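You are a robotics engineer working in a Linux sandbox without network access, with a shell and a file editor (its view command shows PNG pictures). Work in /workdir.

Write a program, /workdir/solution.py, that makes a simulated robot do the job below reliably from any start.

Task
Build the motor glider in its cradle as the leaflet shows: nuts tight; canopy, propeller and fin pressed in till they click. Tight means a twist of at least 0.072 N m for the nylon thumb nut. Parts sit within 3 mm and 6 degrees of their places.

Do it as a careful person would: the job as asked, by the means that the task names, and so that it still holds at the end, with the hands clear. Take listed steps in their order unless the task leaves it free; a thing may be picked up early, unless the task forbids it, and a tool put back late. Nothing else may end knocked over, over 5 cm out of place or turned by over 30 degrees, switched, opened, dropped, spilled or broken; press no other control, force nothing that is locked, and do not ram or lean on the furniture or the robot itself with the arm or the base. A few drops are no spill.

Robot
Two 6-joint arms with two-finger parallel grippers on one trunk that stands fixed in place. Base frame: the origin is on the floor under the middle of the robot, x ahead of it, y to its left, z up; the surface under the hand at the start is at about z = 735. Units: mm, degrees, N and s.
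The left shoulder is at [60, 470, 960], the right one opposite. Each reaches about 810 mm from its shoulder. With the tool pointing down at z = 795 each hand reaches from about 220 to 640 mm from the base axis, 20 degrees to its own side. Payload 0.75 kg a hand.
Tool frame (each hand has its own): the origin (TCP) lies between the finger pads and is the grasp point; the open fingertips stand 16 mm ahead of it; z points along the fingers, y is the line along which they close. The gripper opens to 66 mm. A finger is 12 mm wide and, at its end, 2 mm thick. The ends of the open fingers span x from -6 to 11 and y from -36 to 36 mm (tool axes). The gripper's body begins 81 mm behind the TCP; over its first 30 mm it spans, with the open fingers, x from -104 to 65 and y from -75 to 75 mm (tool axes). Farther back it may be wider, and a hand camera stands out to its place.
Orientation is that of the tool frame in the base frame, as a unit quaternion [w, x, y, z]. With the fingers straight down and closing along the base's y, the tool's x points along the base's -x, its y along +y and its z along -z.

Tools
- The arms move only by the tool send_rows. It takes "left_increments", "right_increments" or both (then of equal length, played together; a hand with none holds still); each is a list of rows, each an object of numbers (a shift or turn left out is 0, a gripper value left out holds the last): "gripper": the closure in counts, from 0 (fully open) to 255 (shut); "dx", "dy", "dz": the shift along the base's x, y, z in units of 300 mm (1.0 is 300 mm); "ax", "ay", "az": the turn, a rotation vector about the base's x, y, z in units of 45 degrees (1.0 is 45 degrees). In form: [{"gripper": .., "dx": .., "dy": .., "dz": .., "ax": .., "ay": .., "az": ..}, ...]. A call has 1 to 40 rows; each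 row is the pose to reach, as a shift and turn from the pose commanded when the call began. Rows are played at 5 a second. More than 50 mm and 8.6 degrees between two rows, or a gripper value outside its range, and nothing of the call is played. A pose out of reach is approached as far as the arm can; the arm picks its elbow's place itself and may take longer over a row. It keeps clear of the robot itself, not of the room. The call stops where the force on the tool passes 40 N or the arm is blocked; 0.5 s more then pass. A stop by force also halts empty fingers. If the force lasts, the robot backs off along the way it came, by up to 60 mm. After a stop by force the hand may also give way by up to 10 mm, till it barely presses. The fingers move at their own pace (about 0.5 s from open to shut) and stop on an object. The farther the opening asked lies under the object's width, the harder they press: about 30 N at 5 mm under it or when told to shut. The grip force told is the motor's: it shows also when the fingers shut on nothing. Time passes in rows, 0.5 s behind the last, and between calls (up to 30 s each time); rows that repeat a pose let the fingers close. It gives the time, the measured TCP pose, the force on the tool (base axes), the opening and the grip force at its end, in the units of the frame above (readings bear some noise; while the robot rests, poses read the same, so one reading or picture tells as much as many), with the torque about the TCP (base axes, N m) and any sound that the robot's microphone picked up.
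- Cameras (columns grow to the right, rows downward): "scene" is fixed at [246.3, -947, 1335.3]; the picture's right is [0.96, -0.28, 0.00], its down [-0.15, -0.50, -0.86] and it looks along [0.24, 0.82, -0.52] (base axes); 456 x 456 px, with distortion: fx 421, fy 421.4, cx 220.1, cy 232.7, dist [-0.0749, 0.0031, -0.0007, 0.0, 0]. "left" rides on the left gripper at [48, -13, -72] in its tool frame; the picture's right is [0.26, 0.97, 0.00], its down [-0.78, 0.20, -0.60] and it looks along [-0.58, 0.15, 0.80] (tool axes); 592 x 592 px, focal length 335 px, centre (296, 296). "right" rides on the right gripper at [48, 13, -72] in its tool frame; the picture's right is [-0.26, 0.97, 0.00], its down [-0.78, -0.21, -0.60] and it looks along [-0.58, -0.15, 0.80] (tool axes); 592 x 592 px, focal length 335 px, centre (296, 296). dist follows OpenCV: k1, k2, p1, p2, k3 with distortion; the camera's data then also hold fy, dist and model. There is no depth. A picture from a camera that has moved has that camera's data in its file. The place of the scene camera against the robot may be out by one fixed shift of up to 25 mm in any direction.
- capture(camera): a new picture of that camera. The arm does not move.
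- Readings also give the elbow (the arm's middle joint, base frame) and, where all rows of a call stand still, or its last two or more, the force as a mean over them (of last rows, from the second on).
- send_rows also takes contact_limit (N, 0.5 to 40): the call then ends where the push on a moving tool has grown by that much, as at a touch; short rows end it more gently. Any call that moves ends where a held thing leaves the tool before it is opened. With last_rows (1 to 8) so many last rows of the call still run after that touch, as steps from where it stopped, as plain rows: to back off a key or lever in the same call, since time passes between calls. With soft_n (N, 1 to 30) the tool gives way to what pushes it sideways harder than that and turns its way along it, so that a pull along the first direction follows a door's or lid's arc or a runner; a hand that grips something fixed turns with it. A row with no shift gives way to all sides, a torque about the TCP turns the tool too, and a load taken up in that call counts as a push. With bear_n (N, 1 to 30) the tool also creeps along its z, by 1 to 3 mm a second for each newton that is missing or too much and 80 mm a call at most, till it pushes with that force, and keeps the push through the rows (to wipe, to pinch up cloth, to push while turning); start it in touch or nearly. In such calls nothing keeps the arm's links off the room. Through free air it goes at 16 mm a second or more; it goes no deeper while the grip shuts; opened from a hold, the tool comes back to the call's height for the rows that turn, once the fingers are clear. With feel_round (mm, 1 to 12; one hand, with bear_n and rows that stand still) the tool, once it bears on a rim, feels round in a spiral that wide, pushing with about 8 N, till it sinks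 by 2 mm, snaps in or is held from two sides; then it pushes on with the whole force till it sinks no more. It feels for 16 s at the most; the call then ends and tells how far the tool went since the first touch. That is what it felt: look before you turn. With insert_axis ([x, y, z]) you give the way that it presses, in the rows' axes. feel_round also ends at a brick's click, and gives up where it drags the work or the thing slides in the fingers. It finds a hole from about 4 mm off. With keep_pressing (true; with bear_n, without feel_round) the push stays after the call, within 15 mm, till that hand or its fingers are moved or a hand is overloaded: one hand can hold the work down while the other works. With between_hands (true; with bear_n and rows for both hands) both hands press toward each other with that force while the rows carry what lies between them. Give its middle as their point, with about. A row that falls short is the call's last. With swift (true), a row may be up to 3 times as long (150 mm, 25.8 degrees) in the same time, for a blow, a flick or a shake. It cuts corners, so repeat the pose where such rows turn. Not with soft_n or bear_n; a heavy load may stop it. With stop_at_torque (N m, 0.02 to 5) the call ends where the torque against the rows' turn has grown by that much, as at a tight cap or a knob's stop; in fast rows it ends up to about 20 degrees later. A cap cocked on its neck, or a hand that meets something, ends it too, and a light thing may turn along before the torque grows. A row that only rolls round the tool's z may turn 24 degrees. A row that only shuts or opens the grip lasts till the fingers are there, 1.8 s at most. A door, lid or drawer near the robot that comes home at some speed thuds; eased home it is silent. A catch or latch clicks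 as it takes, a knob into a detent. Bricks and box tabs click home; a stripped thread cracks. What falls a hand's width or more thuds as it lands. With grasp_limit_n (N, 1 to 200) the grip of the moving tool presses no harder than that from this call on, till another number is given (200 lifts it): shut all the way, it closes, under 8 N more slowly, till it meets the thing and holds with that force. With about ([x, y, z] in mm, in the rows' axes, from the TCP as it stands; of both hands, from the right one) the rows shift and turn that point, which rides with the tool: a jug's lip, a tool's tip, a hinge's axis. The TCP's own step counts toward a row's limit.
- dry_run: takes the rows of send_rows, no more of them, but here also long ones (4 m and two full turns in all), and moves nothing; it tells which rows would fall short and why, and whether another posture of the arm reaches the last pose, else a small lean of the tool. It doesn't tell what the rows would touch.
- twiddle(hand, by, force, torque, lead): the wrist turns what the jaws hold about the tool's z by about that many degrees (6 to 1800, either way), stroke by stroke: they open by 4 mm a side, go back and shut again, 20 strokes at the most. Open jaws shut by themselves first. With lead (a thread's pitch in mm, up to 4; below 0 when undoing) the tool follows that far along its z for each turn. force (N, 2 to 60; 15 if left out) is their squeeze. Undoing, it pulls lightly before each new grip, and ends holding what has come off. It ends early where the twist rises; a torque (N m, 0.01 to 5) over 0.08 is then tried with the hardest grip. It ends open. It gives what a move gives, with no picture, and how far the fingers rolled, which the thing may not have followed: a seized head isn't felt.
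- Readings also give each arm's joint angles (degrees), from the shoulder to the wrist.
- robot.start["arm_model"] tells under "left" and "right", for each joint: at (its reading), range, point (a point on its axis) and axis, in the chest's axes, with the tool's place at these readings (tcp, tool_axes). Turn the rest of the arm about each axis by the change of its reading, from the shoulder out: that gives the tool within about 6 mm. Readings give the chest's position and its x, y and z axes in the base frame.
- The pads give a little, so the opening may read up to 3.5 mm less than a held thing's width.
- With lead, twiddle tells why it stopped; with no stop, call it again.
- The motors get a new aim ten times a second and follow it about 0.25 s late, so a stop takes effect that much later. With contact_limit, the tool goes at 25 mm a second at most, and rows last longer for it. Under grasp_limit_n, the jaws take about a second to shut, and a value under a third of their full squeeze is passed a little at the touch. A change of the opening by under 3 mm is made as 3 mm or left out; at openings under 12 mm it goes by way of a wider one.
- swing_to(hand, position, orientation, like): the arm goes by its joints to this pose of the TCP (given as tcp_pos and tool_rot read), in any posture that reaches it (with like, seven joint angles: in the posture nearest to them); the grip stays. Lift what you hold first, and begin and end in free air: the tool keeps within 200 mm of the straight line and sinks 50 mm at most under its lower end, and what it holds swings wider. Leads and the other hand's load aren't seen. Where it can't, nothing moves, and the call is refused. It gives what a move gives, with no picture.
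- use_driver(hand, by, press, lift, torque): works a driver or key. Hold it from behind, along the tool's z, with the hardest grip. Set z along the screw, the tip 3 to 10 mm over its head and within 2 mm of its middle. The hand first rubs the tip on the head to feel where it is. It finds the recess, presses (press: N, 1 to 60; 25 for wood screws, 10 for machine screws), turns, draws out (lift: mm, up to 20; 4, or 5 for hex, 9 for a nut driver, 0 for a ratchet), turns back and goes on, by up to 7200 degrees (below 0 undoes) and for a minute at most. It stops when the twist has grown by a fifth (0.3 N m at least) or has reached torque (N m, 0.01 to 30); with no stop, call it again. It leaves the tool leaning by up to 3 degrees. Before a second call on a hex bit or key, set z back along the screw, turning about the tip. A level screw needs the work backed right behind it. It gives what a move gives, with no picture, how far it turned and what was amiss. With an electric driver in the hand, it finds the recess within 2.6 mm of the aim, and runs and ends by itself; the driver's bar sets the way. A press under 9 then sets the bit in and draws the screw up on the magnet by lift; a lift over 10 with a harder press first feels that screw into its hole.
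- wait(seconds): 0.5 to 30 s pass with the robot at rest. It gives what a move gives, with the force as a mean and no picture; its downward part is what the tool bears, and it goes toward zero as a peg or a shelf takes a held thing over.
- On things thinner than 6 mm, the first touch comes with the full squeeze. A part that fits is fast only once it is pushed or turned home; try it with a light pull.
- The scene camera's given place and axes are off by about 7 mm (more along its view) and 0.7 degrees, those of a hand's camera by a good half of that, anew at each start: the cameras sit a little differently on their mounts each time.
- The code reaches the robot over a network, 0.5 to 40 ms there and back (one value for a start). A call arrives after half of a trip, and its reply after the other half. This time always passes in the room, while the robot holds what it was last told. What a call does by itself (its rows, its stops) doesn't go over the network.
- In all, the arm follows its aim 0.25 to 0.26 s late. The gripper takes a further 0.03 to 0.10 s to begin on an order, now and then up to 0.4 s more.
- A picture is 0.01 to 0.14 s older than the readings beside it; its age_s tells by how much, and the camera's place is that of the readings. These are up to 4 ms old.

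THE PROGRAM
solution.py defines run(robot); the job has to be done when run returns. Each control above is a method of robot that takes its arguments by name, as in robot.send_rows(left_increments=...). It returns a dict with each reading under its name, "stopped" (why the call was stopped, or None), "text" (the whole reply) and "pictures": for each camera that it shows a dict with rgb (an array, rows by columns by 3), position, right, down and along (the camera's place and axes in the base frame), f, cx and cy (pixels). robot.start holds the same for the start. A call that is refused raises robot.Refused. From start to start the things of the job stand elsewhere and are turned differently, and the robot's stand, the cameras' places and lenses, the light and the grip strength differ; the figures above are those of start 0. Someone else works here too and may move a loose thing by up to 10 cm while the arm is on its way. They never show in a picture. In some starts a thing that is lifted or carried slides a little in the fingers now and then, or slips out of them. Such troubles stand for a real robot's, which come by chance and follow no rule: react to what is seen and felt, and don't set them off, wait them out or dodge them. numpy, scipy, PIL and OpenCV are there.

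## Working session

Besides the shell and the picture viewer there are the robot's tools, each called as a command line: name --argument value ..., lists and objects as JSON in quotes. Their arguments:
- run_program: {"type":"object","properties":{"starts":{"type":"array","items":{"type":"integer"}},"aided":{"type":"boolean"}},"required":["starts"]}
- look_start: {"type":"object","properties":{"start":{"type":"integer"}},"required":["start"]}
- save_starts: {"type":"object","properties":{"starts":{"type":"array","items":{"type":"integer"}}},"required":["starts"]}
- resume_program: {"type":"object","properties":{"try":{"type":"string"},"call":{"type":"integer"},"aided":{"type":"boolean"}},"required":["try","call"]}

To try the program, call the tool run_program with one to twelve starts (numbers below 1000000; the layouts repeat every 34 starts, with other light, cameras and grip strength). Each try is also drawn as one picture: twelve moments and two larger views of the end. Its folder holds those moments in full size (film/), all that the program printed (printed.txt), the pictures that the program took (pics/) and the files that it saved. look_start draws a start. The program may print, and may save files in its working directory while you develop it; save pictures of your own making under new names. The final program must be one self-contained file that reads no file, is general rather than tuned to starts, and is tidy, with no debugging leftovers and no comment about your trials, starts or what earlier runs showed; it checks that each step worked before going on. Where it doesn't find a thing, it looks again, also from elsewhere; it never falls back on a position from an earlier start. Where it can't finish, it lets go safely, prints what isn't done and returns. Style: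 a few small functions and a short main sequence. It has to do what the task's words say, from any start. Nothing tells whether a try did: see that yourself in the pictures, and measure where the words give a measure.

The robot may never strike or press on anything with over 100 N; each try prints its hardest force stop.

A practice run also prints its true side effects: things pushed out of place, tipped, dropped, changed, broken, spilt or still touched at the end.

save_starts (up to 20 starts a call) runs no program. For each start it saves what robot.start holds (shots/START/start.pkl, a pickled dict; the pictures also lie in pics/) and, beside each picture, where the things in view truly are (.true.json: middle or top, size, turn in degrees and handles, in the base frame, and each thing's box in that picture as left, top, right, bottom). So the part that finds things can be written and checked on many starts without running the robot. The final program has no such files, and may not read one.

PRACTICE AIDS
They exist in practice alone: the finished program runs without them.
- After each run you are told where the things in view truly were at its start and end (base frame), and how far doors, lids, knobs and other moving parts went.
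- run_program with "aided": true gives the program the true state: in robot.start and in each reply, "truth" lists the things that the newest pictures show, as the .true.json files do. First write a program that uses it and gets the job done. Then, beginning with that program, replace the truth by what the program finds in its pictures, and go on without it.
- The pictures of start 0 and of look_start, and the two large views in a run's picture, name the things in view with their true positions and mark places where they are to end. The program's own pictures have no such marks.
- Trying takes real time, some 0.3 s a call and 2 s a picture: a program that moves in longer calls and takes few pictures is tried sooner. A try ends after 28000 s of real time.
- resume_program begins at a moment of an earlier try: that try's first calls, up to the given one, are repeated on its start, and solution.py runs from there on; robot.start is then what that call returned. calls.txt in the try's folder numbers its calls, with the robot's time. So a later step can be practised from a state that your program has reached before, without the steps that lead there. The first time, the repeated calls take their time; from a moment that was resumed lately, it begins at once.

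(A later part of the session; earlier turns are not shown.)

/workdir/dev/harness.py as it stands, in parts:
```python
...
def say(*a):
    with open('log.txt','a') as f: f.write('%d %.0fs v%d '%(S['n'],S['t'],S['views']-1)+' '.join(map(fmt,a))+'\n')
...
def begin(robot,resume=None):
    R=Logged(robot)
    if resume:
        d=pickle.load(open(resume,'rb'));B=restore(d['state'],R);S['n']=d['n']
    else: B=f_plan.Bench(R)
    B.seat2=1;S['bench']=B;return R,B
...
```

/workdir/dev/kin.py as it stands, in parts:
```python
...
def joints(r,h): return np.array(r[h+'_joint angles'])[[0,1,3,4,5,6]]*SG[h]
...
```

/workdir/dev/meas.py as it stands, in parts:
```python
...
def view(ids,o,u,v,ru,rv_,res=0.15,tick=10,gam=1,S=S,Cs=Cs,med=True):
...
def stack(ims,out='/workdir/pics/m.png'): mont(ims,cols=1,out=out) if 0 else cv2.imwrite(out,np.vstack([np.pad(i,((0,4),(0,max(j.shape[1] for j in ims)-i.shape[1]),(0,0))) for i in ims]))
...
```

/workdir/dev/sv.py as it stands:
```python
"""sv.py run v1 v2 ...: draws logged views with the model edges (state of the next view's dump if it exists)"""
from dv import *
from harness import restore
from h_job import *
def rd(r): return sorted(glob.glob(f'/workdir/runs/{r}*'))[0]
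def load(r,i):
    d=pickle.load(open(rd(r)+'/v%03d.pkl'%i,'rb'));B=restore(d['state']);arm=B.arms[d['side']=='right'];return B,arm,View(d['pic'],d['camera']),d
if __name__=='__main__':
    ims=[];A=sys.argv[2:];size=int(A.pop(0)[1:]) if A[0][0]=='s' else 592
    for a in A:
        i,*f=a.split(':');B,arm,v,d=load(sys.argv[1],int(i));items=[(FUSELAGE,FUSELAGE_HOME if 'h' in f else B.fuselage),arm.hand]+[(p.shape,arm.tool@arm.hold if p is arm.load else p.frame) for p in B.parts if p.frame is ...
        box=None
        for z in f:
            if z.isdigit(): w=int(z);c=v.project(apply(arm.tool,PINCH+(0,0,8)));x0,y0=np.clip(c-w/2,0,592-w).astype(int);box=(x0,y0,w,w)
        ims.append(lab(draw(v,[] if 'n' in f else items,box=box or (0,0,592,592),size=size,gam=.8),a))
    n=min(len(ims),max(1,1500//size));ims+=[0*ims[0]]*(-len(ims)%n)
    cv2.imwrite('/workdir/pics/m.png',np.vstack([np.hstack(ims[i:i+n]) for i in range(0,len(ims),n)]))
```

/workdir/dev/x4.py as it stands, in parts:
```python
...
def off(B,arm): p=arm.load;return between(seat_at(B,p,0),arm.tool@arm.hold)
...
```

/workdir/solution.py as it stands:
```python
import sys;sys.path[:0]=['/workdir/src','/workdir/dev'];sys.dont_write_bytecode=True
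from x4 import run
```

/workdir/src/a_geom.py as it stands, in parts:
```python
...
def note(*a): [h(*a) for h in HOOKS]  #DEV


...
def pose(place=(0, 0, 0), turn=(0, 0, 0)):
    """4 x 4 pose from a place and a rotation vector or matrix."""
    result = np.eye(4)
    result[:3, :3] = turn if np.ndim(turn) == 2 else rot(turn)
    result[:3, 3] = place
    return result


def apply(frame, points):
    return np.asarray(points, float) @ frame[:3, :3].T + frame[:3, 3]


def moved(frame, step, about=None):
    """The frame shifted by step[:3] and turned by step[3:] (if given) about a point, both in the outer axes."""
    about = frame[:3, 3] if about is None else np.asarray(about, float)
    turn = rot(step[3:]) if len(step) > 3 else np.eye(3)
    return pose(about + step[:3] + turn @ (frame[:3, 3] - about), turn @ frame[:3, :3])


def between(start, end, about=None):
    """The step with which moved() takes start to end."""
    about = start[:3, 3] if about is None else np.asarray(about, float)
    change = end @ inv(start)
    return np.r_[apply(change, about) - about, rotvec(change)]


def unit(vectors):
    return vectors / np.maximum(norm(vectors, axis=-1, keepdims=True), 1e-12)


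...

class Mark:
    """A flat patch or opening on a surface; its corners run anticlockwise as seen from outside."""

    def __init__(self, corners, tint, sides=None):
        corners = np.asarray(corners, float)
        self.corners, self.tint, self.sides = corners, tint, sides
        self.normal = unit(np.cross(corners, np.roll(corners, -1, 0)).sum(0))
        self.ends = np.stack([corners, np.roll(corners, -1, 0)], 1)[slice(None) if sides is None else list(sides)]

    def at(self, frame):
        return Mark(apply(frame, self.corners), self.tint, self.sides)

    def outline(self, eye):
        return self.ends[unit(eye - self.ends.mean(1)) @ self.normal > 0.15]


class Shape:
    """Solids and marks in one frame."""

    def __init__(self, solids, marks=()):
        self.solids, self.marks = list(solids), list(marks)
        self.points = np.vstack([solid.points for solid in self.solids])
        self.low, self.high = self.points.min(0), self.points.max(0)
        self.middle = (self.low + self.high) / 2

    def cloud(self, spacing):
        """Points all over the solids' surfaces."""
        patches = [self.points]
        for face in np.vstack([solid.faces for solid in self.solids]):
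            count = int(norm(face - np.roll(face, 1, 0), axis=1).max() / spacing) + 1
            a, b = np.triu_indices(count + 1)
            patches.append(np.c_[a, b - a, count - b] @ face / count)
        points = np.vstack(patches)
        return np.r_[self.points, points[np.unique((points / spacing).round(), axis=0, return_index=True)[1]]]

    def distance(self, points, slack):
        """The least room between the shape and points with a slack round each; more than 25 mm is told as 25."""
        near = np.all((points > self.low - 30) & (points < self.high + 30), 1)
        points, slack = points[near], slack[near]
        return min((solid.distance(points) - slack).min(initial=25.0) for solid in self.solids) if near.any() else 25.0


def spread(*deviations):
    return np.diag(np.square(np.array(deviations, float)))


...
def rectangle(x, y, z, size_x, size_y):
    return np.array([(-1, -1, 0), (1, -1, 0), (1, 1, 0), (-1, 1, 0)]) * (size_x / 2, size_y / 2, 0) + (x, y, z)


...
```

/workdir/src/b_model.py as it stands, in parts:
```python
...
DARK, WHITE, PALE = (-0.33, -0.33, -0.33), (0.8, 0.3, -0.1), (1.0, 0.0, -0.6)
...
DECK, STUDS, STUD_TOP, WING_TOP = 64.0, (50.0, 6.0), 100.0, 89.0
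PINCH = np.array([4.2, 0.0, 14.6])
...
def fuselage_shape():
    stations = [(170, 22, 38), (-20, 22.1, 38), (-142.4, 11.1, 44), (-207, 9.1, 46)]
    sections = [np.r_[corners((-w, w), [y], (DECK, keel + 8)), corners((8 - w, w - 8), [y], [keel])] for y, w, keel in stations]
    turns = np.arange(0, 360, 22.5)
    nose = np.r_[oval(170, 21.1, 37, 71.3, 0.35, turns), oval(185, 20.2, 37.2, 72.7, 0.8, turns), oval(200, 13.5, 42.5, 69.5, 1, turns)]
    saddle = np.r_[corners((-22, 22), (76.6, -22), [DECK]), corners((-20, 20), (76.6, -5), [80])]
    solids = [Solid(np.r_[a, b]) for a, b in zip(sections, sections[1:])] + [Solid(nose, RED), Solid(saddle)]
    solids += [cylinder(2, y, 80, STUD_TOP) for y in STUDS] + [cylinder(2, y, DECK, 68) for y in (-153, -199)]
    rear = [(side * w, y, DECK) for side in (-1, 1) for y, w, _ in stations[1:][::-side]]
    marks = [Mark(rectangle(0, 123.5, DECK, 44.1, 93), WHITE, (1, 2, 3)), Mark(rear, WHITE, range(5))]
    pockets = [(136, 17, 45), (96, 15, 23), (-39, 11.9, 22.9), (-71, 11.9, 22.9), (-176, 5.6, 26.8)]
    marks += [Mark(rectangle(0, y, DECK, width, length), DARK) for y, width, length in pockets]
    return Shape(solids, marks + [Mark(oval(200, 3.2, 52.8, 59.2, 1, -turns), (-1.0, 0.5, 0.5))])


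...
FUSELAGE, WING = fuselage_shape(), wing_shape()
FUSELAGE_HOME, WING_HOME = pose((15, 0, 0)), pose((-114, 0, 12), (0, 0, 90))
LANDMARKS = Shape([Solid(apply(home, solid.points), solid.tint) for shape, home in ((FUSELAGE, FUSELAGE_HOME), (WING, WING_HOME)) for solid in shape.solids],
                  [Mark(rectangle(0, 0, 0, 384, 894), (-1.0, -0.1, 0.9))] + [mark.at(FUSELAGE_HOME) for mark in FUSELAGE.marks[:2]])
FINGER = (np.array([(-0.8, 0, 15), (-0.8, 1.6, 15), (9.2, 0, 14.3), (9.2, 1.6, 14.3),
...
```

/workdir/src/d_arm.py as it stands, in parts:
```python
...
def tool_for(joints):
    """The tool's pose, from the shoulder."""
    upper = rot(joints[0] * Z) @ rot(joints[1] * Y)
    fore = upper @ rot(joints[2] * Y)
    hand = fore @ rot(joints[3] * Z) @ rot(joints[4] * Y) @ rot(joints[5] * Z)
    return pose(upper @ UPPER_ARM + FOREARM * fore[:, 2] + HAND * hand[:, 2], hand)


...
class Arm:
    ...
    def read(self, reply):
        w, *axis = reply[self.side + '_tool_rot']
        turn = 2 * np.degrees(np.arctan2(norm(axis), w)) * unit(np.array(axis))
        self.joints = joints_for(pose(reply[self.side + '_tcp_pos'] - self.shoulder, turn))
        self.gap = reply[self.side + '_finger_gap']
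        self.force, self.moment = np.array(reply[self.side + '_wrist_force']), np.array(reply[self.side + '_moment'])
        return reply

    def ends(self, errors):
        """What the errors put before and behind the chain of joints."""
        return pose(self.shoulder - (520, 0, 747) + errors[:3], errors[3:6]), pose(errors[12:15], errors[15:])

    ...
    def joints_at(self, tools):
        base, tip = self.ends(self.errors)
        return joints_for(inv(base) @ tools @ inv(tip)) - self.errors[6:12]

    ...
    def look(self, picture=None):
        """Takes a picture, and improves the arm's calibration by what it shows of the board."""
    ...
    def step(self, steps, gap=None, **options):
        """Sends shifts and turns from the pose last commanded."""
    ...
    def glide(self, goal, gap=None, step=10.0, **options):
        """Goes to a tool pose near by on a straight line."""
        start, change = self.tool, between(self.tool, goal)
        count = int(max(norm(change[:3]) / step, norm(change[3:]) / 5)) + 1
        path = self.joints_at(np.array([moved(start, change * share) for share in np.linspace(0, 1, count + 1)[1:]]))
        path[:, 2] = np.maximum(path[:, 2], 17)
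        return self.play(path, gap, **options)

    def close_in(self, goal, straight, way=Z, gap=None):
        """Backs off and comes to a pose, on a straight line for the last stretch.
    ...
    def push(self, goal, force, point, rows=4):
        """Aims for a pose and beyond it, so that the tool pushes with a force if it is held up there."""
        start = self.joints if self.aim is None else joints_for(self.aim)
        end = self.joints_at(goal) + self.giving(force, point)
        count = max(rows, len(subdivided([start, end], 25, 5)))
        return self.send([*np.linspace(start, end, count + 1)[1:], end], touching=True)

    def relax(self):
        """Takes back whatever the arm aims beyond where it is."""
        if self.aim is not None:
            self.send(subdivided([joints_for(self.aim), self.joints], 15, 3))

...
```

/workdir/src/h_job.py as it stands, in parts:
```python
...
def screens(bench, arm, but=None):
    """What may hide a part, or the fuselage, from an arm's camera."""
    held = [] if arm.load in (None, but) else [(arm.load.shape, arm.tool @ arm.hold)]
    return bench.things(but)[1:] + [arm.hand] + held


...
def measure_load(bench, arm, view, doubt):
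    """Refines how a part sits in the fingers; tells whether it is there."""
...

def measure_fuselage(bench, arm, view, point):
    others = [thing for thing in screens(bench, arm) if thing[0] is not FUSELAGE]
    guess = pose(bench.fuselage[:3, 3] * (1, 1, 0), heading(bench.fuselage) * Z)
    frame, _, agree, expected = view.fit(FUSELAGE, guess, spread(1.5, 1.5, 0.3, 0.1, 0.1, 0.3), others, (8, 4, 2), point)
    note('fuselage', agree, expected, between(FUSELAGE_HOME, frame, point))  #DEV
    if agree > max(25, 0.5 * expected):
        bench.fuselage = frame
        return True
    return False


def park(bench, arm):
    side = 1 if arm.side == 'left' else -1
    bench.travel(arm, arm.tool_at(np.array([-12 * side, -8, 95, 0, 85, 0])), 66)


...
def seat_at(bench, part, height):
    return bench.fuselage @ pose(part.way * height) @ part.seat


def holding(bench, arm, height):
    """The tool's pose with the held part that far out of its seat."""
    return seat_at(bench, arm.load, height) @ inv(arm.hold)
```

View /workdir/pics/m.png

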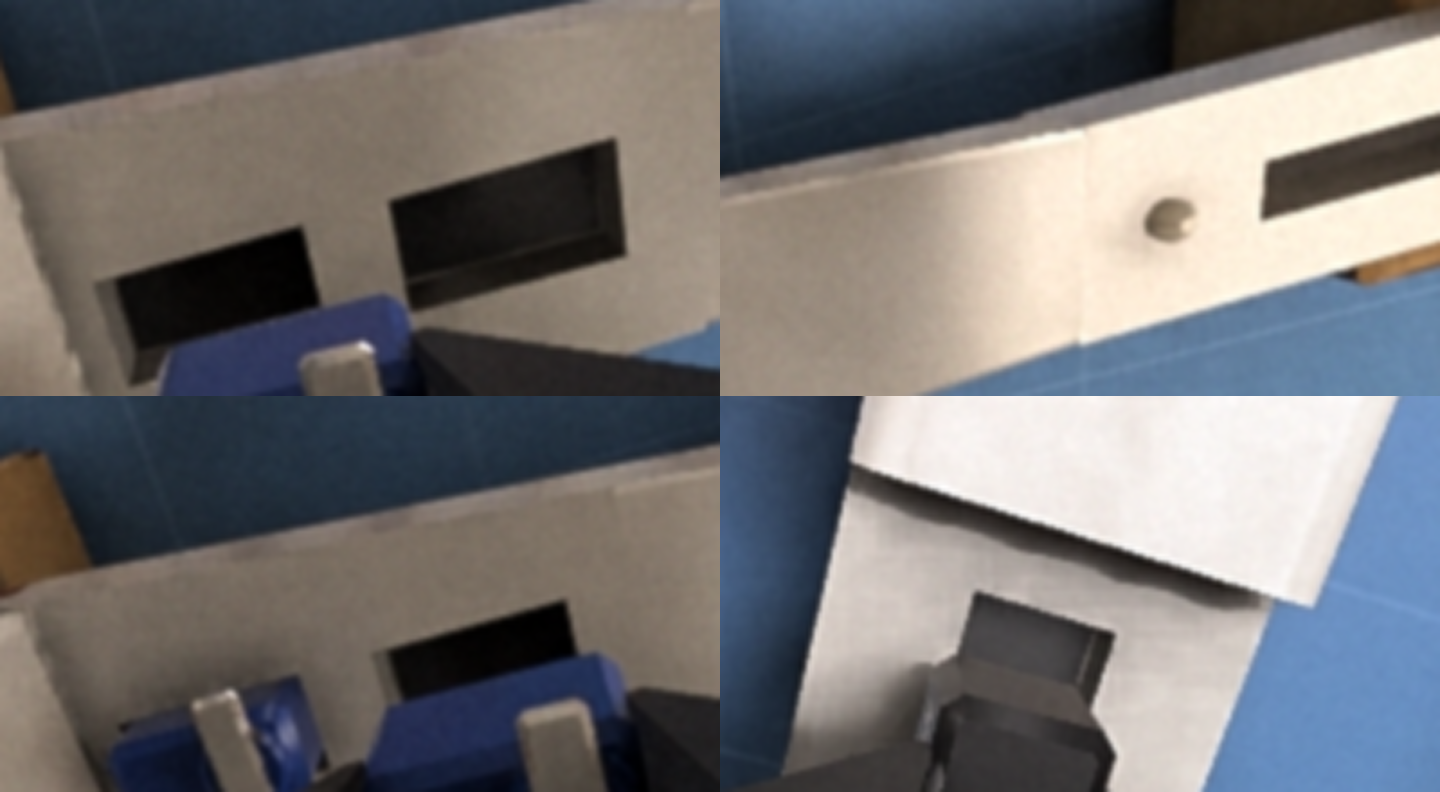

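```bash
cd /workdir; python3 - <<'E'
s=open('/workdir/src/a_geom.py').read()
i=s.index("class Mark:");j=s.index("class Shape:")
s=s[:i]+'''class Mark:
    """A flat patch on a surface; its corners run anticlockwise as seen from outside.

    Where it is the top of a wall (1) or the mouth of a pocket (-1), only edges that hide their wall are used.
    """

    def __init__(self, corners, tint, sides=None, wall=0):
        corners = np.asarray(corners, float)
        self.corners, self.tint, self.sides, self.wall = corners, tint, sides, wall
        self.normal = unit(np.cross(corners, np.roll(corners, -1, 0)).sum(0))
        self.ends = np.stack([corners, np.roll(corners, -1, 0)], 1)[slice(None) if sides is None else list(sides)]

    def at(self, frame):
        return Mark(apply(frame, self.corners), self.tint, self.sides)

    def outline(self, eye):
        sights, walls = unit(eye - self.ends.mean(1)), unit(np.cross(self.ends[:, 1] - self.ends[:, 0], self.normal))
        return self.ends[(sights @ self.normal > 0.15) & (self.wall * np.sum(sights * walls, 1) < 0.04)]


'''+s[j:]
open('/workdir/src/a_geom.py','w').write(s)
s=open('/workdir/src/b_model.py').read()
s=s.replace("WHITE, (1, 2, 3)), Mark(rear, WHITE, range(5))]","WHITE, (1, 3), 1), Mark(rear, WHITE, range(5), 1), Mark(rectangle(0, 160, DECK, 40, 20), WHITE, [2])]")
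s=s.replace("width, length), DARK) for y, width, length in pockets]","width, length), DARK, wall=-1) for y, width, length in pockets]")
s=s.replace("FUSELAGE.marks[:2]","FUSELAGE.marks[:3]")
open('/workdir/src/b_model.py','w').write(s)
E
cat > dev/t7.py <<'E'
from sv import *
for i in (3,4,5,6,10,11,12,13,17,18,19,20,24,25,26,27):
    B,arm,v,d=load('020',i);others=[t for t in screens(B,arm) if t[0] is not FUSELAGE];p=apply(arm.tool,PINCH)*(0,1,0)+(15,0,64)
    out=[]
    for D in (spread(.6,3,.3,.1,.7,.2),spread(2,3,2,.5,2,.5)):
        f,c,a,e=v.fit(FUSELAGE,FUSELAGE_HOME,D,others,(8,4,2),p);out+=[a,e,between(FUSELAGE_HOME,f,p).round(1)]
    t=d['truth']['glider fuselage'][0];print(i,*out,np.sqrt(np.diag(c)).round(1),t['centre'],t['tilt'],t['foot_top_z'])
E
python3 dev/t7.py
```

```text
3 142 142 [-0.1  0.   0.2 -0.   0.2  0. ] 143 143 [-0.1  0.   0.4 -0.1  0.   0.1] [0.1 0.1 0.3 0.2 1.1 0.1] [470.0, -74.0, 815.0] 0 [783.0, 847.0]
4 180 183 [ 0.1  0.4  0.1 -0.   0.4  0. ] 180 183 [ 0.1  0.3  0.2 -0.1  0.3  0. ] [0.1 0.1 0.2 0.2 0.8 0.1] [470.0, -74.0, 815.0] 0 [783.0, 847.0]
5 84 215 [ 0.1 -3.4 -0.1  0.   0.1  0. ] 171 176 [-0.3 -0.4 -4.2 -0.2  0.4  0.1] [0.1 0.1 0.2 0.2 0.6 0.1] [470.0, -74.0, 814.0] 0 [781.0, 848.0]
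6 183 194 [-0.3 -0.5  0.  -0.   0.1  0.1] 183 194 [-0.4 -0.5 -0.  -0.1  0.2  0.1] [0.1 0.2 0.2 0.2 0.7 0.1] [470.0, -74.0, 815.0] 0 [783.0, 847.0]
10 78 78 [-0.5 -0.5  0.   0.   0.1  0.1] 78 78 [-0.5 -0.5  0.1 -0.   0.   0.1] [0.1 0.2 0.6 0.3 1.5 0.1] [470.0, -74.0, 815.0] 0 [783.0, 847.0]
11 79 84 [-0.3 -0.4  0.   0.   0.1  0.1] 80 85 [-0.3 -0.4  0.1  0.  -0.   0.1] [0.1 0.1 0.5 0.3 1.3 0.1] [470.0, -74.0, 815.0] 0 [783.0, 847.0]
12 12 68 [ 0.1 -0.   0.  -0.  -0.   0. ] 20 78 [ 0.1 -1.1 -0.2 -0.   0.   0. ] [0.1 0.4 0.8 0.5 1.8 0.4] [471.0, -72.0, 812.0] 0 [779.0, 846.0]
13 96 123 [ 0.6  1.9 -0.  -0.  -0.  -0. ] 96 122 [ 0.6  1.9 -0.  -0.   0.1 -0. ] [0.1 0.3 0.4 0.2 0.8 0.1] [471.0, -72.0, 815.0] 0 [783.0, 847.0]
17 94 96 [ 0.6  1.6 -0.2  0.  -0.6  0.1] 93 96 [ 0.6  1.6 -0.4  0.1 -0.7  0.1] [0.3 0.1 1.1 0.4 1.4 0.2] [471.0, -72.0, 815.0] 0 [783.0, 847.0]
18 92 93 [ 0.5  1.6 -0.1  0.  -0.4  0.1] 90 92 [ 0.4  1.5 -0.4  0.1 -0.3  0.1] [0.3 0.1 1.1 0.4 1.5 0.2] [471.0, -72.0, 815.0] 0 [783.0, 847.0]
19 72 74 [ 0.9 -0.3 -0.4 -0.  -1.8 -0.3] 64 64 [ 0.2 -0.6 -2.2  0.1 -1.6 -0.2] [0.4 0.2 1.3 0.4 1.4 0.2] [470.0, -74.0, 814.0] 0 [781.0, 847.0]
20 90 91 [-0.7 -0.8  0.   0.  -0.1  0. ] 88 89 [-0.8 -0.9 -0.3  0.   0.1  0. ] [0.4 0.2 1.2 0.4 1.5 0.2] [470.0, -74.0, 815.0] 0 [783.0, 847.0]
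24 86 86 [-0.5 -0.6  0.  -0.   0.1 -0.1] 86 86 [-0.5 -0.6 -0.  -0.1  0.  -0.1] [0.2 0.2 0.6 0.4 1.1 0.1] [470.0, -74.0, 815.0] 0 [783.0, 847.0]
25 67 69 [-0.3  1.4  0.  -0.  -0.  -0.2] 75 76 [-0.6 -0.8 -1.5 -0.  -1.3 -0.4] [0.3 0.1 1.2 0.5 1.7 0.2] [470.0, -74.0, 815.0] 0 [783.0, 847.0]
26 0 25 [-0.  0.  0.  0.  0.  0.] 53 61 [ 1.9  2.7 -1.8  0.  -0.8  0. ] [0.5 2.4 1.5 0.5 1.5 0.2] [470.0, -74.0, 812.0] 1 [776.0, 847.0]
27 65 80 [ 0.2 -0.8  0.   0.   0.3  0. ] 64 80 [ 0.3 -0.8  0.2  0.1  1.2  0. ] [0.2 0.3 0.6 0.4 1.1 0.2] [470.0, -74.0, 815.0] 0 [783.0, 847.0]
```

```bash
cd /workdir
python3 - <<'E'
s=open('/workdir/src/h_job.py').read()
i=s.index("def measure_fuselage");j=s.index("def park")
s=s[:i]+'''def measure_fuselage(bench, arm, view, point, sunk=0.3):
    """Refines where the fuselage lies, which has a little play in its cradle and gives under a push."""
    others = [thing for thing in screens(bench, arm) if thing[0] is not FUSELAGE]
    guess = moved(FUSELAGE_HOME, bench.fuselage[1, 3] * Y)
    frame, _, agree, expected = view.fit(FUSELAGE, guess, spread(0.7, 3, sunk, sunk / 4, 0.5, 0.2), others, (10, 5, 3, 2), point)
    note('fuselage', agree, expected, between(FUSELAGE_HOME, frame, point))  #DEV
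    if agree > max(25, 0.6 * expected):
        bench.fuselage = frame
        return True
    return False


'''+s[j:]
open('/workdir/src/h_job.py','w').write(s)
E
cat > dev/x5.py <<'E'
from x4 import *
def run(robot):
    R,B=begin(robot,'/workdir/runs/020_start0/cp_over1.pkl');arm=B.arms[0];part=arm.load;D=part.depth
    for method in ('scrub','tilt','feel'):
      for o in ((1.2,1.2),(-1.2,1.2),(1.2,-1.2),(-1.2,-1.2),(0,0))[:5 if method!='feel' else 2]:
        arm.glide(holding(B,arm,D+25));v=arm.look();mouth=seat_at(B,part,D)[:3,3];measure_fuselage(B,arm,v,mouth);measure_load(B,arm,v,spread(.3,.3,.3,.3,1,.3))
        mouth=seat_at(B,part,D)[:3,3];at=lambda h:pose((*o,0))@holding(B,arm,D+h);rad=rot(arm.joints[0]*Z)@X;tan=np.cross(Z,rad)
        if method=='tilt':
            s=np.array([-1,-1]);corner=mouth+(7*s[0],11*s[1],0);tl=lambda T,k,d:moved(T,np.r_[-d*s,0,-4*s[1]*k,6*s[0]*k,0],corner)
            arm.close_in(tl(at(6),1,1.8),5);arm.close_in(tl(at(6),1,1.8),5);arm.close_in(tl(at(-5),1,1.8),10);say('touch',between(tl(at(0),1,1.8),arm.tool,corner),arm.force)
            arm.aim=tool_for(arm.joints_at(tl(at(-5),1,1.8)));arm.push(tl(at(-5),1,-1),np.r_[.7*s,-.5],corner,8);say('drag',between(tl(at(0),1,0),arm.tool,corner)+np.r_[o,0,0,0,0],arm.force)
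        else:
            arm.close_in(at(6),5);arm.close_in(at(6),5);arm.close_in(at(-5),10);say('touch',off(B,arm),arm.force)
            arm.aim=tool_for(arm.joints_at(at(-5)))
        if method=='scrub':
            n=np.arange(1,33);st=np.outer(3*np.sin(n*np.pi/2),rad)+np.outer(7*np.sin(n*2*np.pi/32),tan)-np.outer(n/16,Z);arm.step(np.c_[st,0*st]);say('scrubbed',off(B,arm),arm.force)
        if method=='feel':
            r=arm.read(R.send_rows(left_increments=[dict(dx=0)]*2,bear_n=3,feel_round=3,insert_axis=[0,0,-1]));say(r['text'][:0],'felt',off(B,arm),arm.force);arm.aim=None
        else: arm.push(holding(B,arm,0),-1*Z,mouth)
        say('==',method,o,off(B,arm),arm.force);arm.relax()
E
sed -i 's/from x4/from x5/' solution.py
```

```text
(no output)
```

resume_program --try "020_start0" --call 52 --aided true

```text
start 0: the program ran to its end; ended at 284 s after 92 calls; force stops 0; side effects: gl receiver is still touched; picture: runs/021_start0/film.png
truly, at the start (base frame, mm): slim battery middle [461.0, 189.0, 757.0], turned 68.0 degrees; glider receiver middle [589.0, 348.0, 757.0], turned 80.0 degrees; tail servo middle [394.0, -507.0, 760.0], turned 123.0 degrees; tail servo middle [346.0, -396.0, 760.0], turned 98.0 degrees; glider wing middle [340.0, -70.0, 769.0], turned 0.0 degrees; glider tailplane middle [475.0, -354.0, 759.0], turned -90.0 degrees; glider canopy middle [532.0, -7.0, 759.0], turned -123.0 degrees; nylon thumb nut middle [519.0, -125.0, 753.0], turned 34.0 degrees; nylon thumb nut middle [557.0, -115.0, 753.0], turned -164.0 degrees; glider fin middle [555.0, -458.0, 789.0], turned -90.0 degrees; glider propeller middle [457.0, 311.0, 768.0], turned -180.0 degrees; glider fuselage middle [470.0, -74.0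, 815.0], turned -90.0 degrees; blue project board middle [455.0, -70.0, 771.0], turned -90.0 degrees
truly, at the end (base frame, mm): slim battery middle [470.0, 65.0, 809.0], turned 90.0 degrees; glider receiver middle [471.0, 25.0, 810.0], turned 91.0 degrees; tail servo middle [394.0, -507.0, 760.0], turned 123.0 degrees; tail servo middle [346.0, -396.0, 760.0], turned 98.0 degrees; glider wing middle [340.0, -70.0, 769.0], turned 0.0 degrees; glider tailplane middle [475.0, -355.0, 759.0], turned -90.0 degrees; glider canopy middle [532.0, -7.0, 759.0], turned -123.0 degrees; nylon thumb nut middle [519.0, -125.0, 753.0], turned 34.0 degrees; nylon thumb nut middle [557.0, -115.0, 753.0], turned -164.0 degrees; glider fin middle [555.0, -458.0, 789.0], turned -90.0 degrees; glider propeller middle [457.0, 310.0, 768.0], turned -180.0 degrees; glider fuselage middle [470.0, -74.0, 814.0], turned -90.0 degrees; blue project board middle [455.0, -70.0, 771.0], turned -90.0 degrees
```

```bash
cd /workdir; W=260 dev/lg | grep -v load
```

```text
/workdir/runs/021_start0
54 v0 fuselage 71 74 [-0.71 0.68 0.07 0. 0.02 0.16]
57 v0 touch [ 2.31 -0.36 7.99 -0.21 -0.27 -0.01] [ 0.7 -0.2 3.9]
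58 v0 scrubbed [-0.41 -0.83 4.4 -0.29 -0.17 0.15] [-1.6 1.3 3.1]
59 v0 == scrub (1.2, 1.2) [ 0.13 -1.76 3.92 -0.54 -0.24 0.16] [-0.1 0.5 5.5]
62 v1 fuselage 85 91 [-0.61 1.89 0.04 0. -0.01 0.11]
65 v1 touch [-1.01 -0.67 9.51 -0.1 -0.41 -0. ] [-3.1 4.5 4.1]
66 v1 scrubbed [-0.56 -1.47 -0.61 -0.03 -0.62 0.51] [1.5 0.1 0. ]
67 v1 == scrub (-1.2, 1.2) [-0.46 -1.27 -0.41 -0.03 -0.63 0.35] [0.2 1.5 1.2]
70 v2 fuselage 90 94 [-0.62 -0.7 0.05 0. -0.02 -0.02]
73 v2 touch [ 3.72 -3.62 9.79 -0.79 -0.59 0.55] [0.5 0.4 0.9]
74 v2 scrubbed [-0.3 -5.91 5.09 -0.7 -0.36 0.37] [-1.3 1.4 2.6]
75 v2 == scrub (1.2, -1.2) [ 0.03 -6.06 3.31 -0.95 -0.61 0.31] [ 2.3 -1.9 5.7]
78 v3 fuselage 83 88 [-0.45 -0.58 0.22 0.01 0.1 0.01]
81 v3 touch [ 0.2 -2.24 8.63 -0.04 -0.29 0.1 ] [-0.5 0.7 3.8]
82 v3 scrubbed [-1.58 -3.37 3.63 -0.04 -0.27 0.26] [-1.6 2. 4. ]
83 v3 == scrub (-1.2, -1.2) [-1.2 -3.76 3.85 -0.21 -0.44 0.12] [-0.2 1.8 5.5]
86 v4 fuselage 83 91 [-0.02 -0.75 0.04 0. -0.02 -0.03]
89 v4 touch [ 1.94 -2.2 9.54 -0.54 -0.34 -0.26] [0.8 0.6 1.1]
90 v4 scrubbed [-1.93 -3.63 4.55 -0.53 -0.17 -0.11] [-2.6 2.1 2.5]
91 v4 == scrub (0, 0) [-0.7 -4.46 4.97 -0.78 -0.4 -0.09] [-0.4 0.8 4. ]
94 v5 fuselage 84 91 [-0.05 -0.51 0.34 0.02 0.19 0.04]
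97 v5 touch [ 0.06 0.57 -3.19 0.18 -0.14 -0.11] [-3.9 3.2 3.1]
98 v5 drag [-0.74 0.87 -7.22 0.42 -0.06 0.06] [0.8 2.4 1.7]
99 v5 == tilt (1.2, 1.2) [-0.58 0.86 -0.87 0.61 -0.12 0.47] [-2.5 3.8 1.9]
102 v6 fuselage 84 90 [ 0.54 0.24 0. 0. -0.02 -0.11]
105 v6 touch [ 2.29 -1.04 -1.21 -0.42 -0.33 -0.04] [-1.1 2.8 1.5]
106 v6 drag [ 0.88 -0.38 -2.28 -0.11 -0.32 0.38] [-1.3 3.5 3.5]
107 v6 == tilt (-1.2, 1.2) [-1.24 -0.5 -0.87 0.03 0.19 0.69] [-3.6 5.2 1.5]
110 v7 fuselage 82 84 [-0.8 -0.71 0.05 0. 0.03 0. ]
113 v7 touch [ 1.08 0.28 -1.01 -0.18 -0.29 -0.05] [-1. 2. 3.4]
114 v7 drag [ 2.63 -0.69 -2.31 0.29 -0.45 0.3 ] [-0.8 4.1 2.9]
115 v7 == tilt (1.2, -1.2) [-0.06 0.68 -0.32 0.25 -0.1 0.61] [-2.2 3.2 1.5]
118 v8 fuselage 91 97 [ 0.71 -0.04 0.14 0.01 0.03 -0.02]
121 v8 touch [ 1.16 -0.37 -2.45 -0.09 -0.2 0.14] [-0.5 0.5 2.9]
122 v8 drag [-1.47 -0.76 -6.24 0.48 0.01 0.08] [1.5 0.8 2. ]
123 v8 == tilt (-1.2, -1.2) [-1.37 0.29 -0.44 0.76 -0.14 0.4 ] [-1.8 3.5 1.9]
126 v9 fuselage 85 91 [-0.18 -0.37 0.08 0. 0.03 -0.08]
129 v9 touch [ 1.4 -2.06 -1.31 -0.39 -0.21 0.26] [-1.3 2.6 3.2]
130 v9 drag [ 2.33 -2.45 -2.84 -0.39 -0.7 0.12] [1.9 2.4 4.5]
131 v9 == tilt (0, 0) [-0.26 0.03 -0.93 0.16 -0.12 0.63] [-2.3 4.8 2.9]
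134 v10 fuselage 83 91 [ 0.51 -0.43 0.06 0. 0. -0.06]
137 v10 touch [ 1.21 0.6 3.61 -0.06 -0.14 -0.11] [ 1.1 0.1 -0.3]
138 v10 !! stopped in row 2 (left hand): it sank and bears again, or is held from two sides; the commanded pose is now the measured one {'the left tool went since the first touch': [-2.7, 2.8, -2.9]}
138 v10  felt [-1.1 2.96 -3.07 -0.57 -0.9 0.37] [-0.6 1. 2.8]
138 v10 == feel (1.2, 1.2) [-1.1 2.96 -3.07 -0.57 -0.9 0.37] [-0.6 1. 2.8]
140 v11 fuselage 88 88 [-0.67 0.88 0.03 -0. 0.02 -0.02]
143 v11 touch [-0.84 -1.37 9.37 -0.02 -0.03 0.33] [-2.1 3.1 2.4]
144 v11 !! stopped in row 2 (left hand): it sank and bears again, or is held from two sides; the commanded pose is now the measured one {'the left tool went since the first touch': [2.7, 0.9, -10.4]}
144 v11  felt [ 1.9 -1.06 -1.54 -0.11 -0.25 0.52] [-1.1 0.8 0.3]
144 v11 == feel (-1.2, 1.2) [ 1.9 -1.06 -1.54 -0.11 -0.25 0.52] [-1.1 0.8 0.3]
```

```bash
cd /workdir; ls; wc -l src/*.py dev/*.py; cat src/a_geom.py
```

```text
dev
pics
runs
shots
solution.py
src
start0
   200 src/a_geom.py
   103 src/b_model.py
   181 src/c_view.py
   228 src/d_arm.py
    63 src/e_kit.py
   129 src/f_plan.py
    95 src/h_job.py
    35 dev/arm0.py
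    27 dev/ba.py
    42 dev/base0.py
    11 dev/c1.py
    29 dev/cal_f.py
    27 dev/cal_fus.py
    79 dev/cal_parts.py
    32 dev/col.py
    70 dev/dv.py
    18 dev/em.py
    33 dev/em2.py
    23 dev/fr.py
    10 dev/fr2.py
    23 dev/ft.py
    69 dev/grid0.py
    64 dev/harness.py
    36 dev/kin.py
    23 dev/ld.py
    17 dev/m7.py
    38 dev/meas.py
    17 dev/mkviews.py
    14 dev/mont.py
    15 dev/mv.py
    16 dev/sag.py
    37 dev/sim.py
    17 dev/sv.py
    15 dev/t1.py
    16 dev/t2.py
     8 dev/t3.py
    12 dev/t4.py
    21 dev/t5.py
     5 dev/t6.py
     7 dev/t7.py
    13 dev/t_grid.py
    16 dev/why.py
    28 dev/x1.py
    15 dev/x2.py
    21 dev/x3.py
    29 dev/x4.py
    20 dev/x5.py
    11 dev/zoom.py
  2058 total
"""Builds the motor glider in its cradle.

All places are in the board's frame: the origin is the middle of the board's top, x points away from the robot, y toward
the glider's nose and z up. Units are mm, degrees and N. The hand cameras find their own place from the board's grid,
which calibrates each arm as it works; parts are measured by fitting their outlines to the pictures.
"""
import itertools

import cv2
import numpy as np
from numpy.linalg import inv, norm
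from scipy.spatial import ConvexHull

X, Y, Z = np.eye(3)
HOOKS = []  #DEV
def note(*a): [h(*a) for h in HOOKS]  #DEV


class Trouble(Exception):
    """A step did not work out."""


# ---------------------------------------------------------------- geometry

def rot(vector):
    """Rotation matrix of a rotation vector in degrees."""
    return cv2.Rodrigues(np.radians(np.asarray(vector, float)))[0]


def rotvec(matrix):
    return np.degrees(cv2.Rodrigues(np.ascontiguousarray(matrix[:3, :3]))[0].ravel())


def pose(place=(0, 0, 0), turn=(0, 0, 0)):
    """4 x 4 pose from a place and a rotation vector or matrix."""
    result = np.eye(4)
    result[:3, :3] = turn if np.ndim(turn) == 2 else rot(turn)
    result[:3, 3] = place
    return result


def apply(frame, points):
    return np.asarray(points, float) @ frame[:3, :3].T + frame[:3, 3]


def moved(frame, step, about=None):
    """The frame shifted by step[:3] and turned by step[3:] (if given) about a point, both in the outer axes."""
    about = frame[:3, 3] if about is None else np.asarray(about, float)
    turn = rot(step[3:]) if len(step) > 3 else np.eye(3)
    return pose(about + step[:3] + turn @ (frame[:3, 3] - about), turn @ frame[:3, :3])


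def between(start, end, about=None):
    """The step with which moved() takes start to end."""
    about = start[:3, 3] if about is None else np.asarray(about, float)
    change = end @ inv(start)
    return np.r_[apply(change, about) - about, rotvec(change)]


def unit(vectors):
    return vectors / np.maximum(norm(vectors, axis=-1, keepdims=True), 1e-12)


def heading(frame):
    return np.degrees(np.arctan2(frame[1, 0], frame[0, 0]))


def angle(a, b):
    return np.degrees(np.arccos(np.clip(unit(a) @ unit(b), -1, 1)))


class Solid:
    """A convex body. Its tint tells how its colour stands out from what is round it (None: its outline isn't used)."""

    def __init__(self, points, tint=None):
        hull = ConvexHull(np.asarray(points, float))
        normals = hull.equations[:, :3]
        pairs = [(i, j) for i, row in enumerate(hull.neighbors) for j in row if j > i and normals[i] @ normals[j] < 0.999999]
        self.tint = tint
        self.points = hull.points[hull.vertices]
        self.faces = hull.points[hull.simplices]
        walls = np.c_[np.r_[np.eye(3), -np.eye(3)], np.r_[-hull.max_bound, hull.min_bound]]
        self.planes = np.unique(np.r_[hull.equations, walls].round(5), axis=0)
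        self.ends = np.array([hull.points[np.intersect1d(*hull.simplices[list(pair)])] for pair in pairs])
        self.sides = normals[np.array(pairs)]
        self.middle = (self.points.min(0) + self.points.max(0)) / 2
        self.radius = norm(self.points - self.middle, axis=1).max()

    def hit(self, eye, rays):
        """How far along each unit ray from the eye the body begins (inf where the ray misses it)."""
        result = np.full(len(rays), np.inf)
        near = norm(np.cross(rays, self.middle - eye), axis=1) < self.radius
        slope = rays[near] @ self.planes[:, :3].T + 1e-12
        reach = -(self.planes[:, :3] @ eye + self.planes[:, 3]) / slope
        enter, leave = np.where(slope < 0, reach, 0).max(1), np.where(slope > 0, reach, np.inf).min(1)
        result[near] = np.where(enter < leave, enter, np.inf)
        return result

    def distance(self, points):
        """A lower bound of each point's distance from the body, negative inside."""
        return (points @ self.planes[:, :3].T + self.planes[:, 3]).max(1)

    def outline(self, eye):
        """The edges that bound the body as seen from the eye, each running with the body on its left."""
        facing = np.einsum('ijk,ik->ij', self.sides, eye - self.ends[:, 0]) > 0
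        ends = self.ends[facing[:, 0] != facing[:, 1]]
        left = np.cross(ends[:, 1] - ends[:, 0], self.points.mean(0) - ends[:, 0])
        return np.where((np.sum(left * (eye - ends[:, 0]), 1) > 0)[:, None, None], ends, ends[:, ::-1])


class Mark:
    """A flat patch on a surface; its corners run anticlockwise as seen from outside.

    Where it is the top of a wall (1) or the mouth of a pocket (-1), only edges that hide their wall are used.
    """

    def __init__(self, corners, tint, sides=None, wall=0):
        corners = np.asarray(corners, float)
        self.corners, self.tint, self.sides, self.wall = corners, tint, sides, wall
        self.normal = unit(np.cross(corners, np.roll(corners, -1, 0)).sum(0))
        self.ends = np.stack([corners, np.roll(corners, -1, 0)], 1)[slice(None) if sides is None else list(sides)]

    def at(self, frame):
        return Mark(apply(frame, self.corners), self.tint, self.sides)

    def outline(self, eye):
        sights, walls = unit(eye - self.ends.mean(1)), unit(np.cross(self.ends[:, 1] - self.ends[:, 0], self.normal))
        return self.ends[(sights @ self.normal > 0.15) & (self.wall * np.sum(sights * walls, 1) < 0.04)]


class Shape:
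    """Solids and marks in one frame."""

    def __init__(self, solids, marks=()):
        self.solids, self.marks = list(solids), list(marks)
        self.points = np.vstack([solid.points for solid in self.solids])
        self.low, self.high = self.points.min(0), self.points.max(0)
        self.middle = (self.low + self.high) / 2

    def cloud(self, spacing):
        """Points all over the solids' surfaces."""
        patches = [self.points]
        for face in np.vstack([solid.faces for solid in self.solids]):
            count = int(norm(face - np.roll(face, 1, 0), axis=1).max() / spacing) + 1
            a, b = np.triu_indices(count + 1)
            patches.append(np.c_[a, b - a, count - b] @ face / count)
        points = np.vstack(patches)
        return np.r_[self.points, points[np.unique((points / spacing).round(), axis=0, return_index=True)[1]]]

    def distance(self, points, slack):
        """The least room between the shape and points with a slack round each; more than 25 mm is told as 25."""
        near = np.all((points > self.low - 30) & (points < self.high + 30), 1)
        points, slack = points[near], slack[near]
        return min((solid.distance(points) - slack).min(initial=25.0) for solid in self.solids) if near.any() else 25.0


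def spread(*deviations):
    return np.diag(np.square(np.array(deviations, float)))


def turned(covariance, frame):
    """A covariance of steps along the frame's own axes, for steps along the outer ones."""
    axes = np.kron(np.eye(2), frame[:3, :3])
    return axes @ covariance @ axes.T


def corners(xs, ys, zs):
    return np.array(list(itertools.product(xs, ys, zs)), float)


def bevelled(length, width, height, bevel):
    """Corners of a box that stands on the origin, with its edges cut back."""
    half = np.array([length, width, height]) / 2
    return np.vstack([corners(*[(-s, s) for s in half - bevel * (1 - axis)]) for axis in np.eye(3)]) + half * Z


def ring(radius, x, y, z, count=20):
    turns = np.arange(count) * 2 * np.pi / count
    return np.c_[x + radius * np.cos(turns), y + radius * np.sin(turns), np.full(count, z)]


def rectangle(x, y, z, size_x, size_y):
    return np.array([(-1, -1, 0), (1, -1, 0), (1, 1, 0), (-1, 1, 0)]) * (size_x / 2, size_y / 2, 0) + (x, y, z)


def mirrored(points, axis):
    points = np.asarray(points, float)
    return np.vstack([points, points * (1 - 2 * axis)])


def lathe(profile, count):
    """Points of a body turned about y, from (y, radius) pairs."""
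    return np.vstack([ring(radius, 0, 0, y, count) for y, radius in profile])[:, [0, 2, 1]]


def oval(y, half_width, low, high, roundness, turns):
    """A cross-section between a box (roundness 0) and an ellipse (1), at the given angles."""
    sides = np.c_[np.cos(np.radians(turns)), np.sin(np.radians(turns))].round(9)
    across, up = (np.sign(sides) * np.abs(sides) ** roundness).T
    return np.c_[half_width * across, np.full(len(up), y), (high + low + (high - low) * up) / 2]
```

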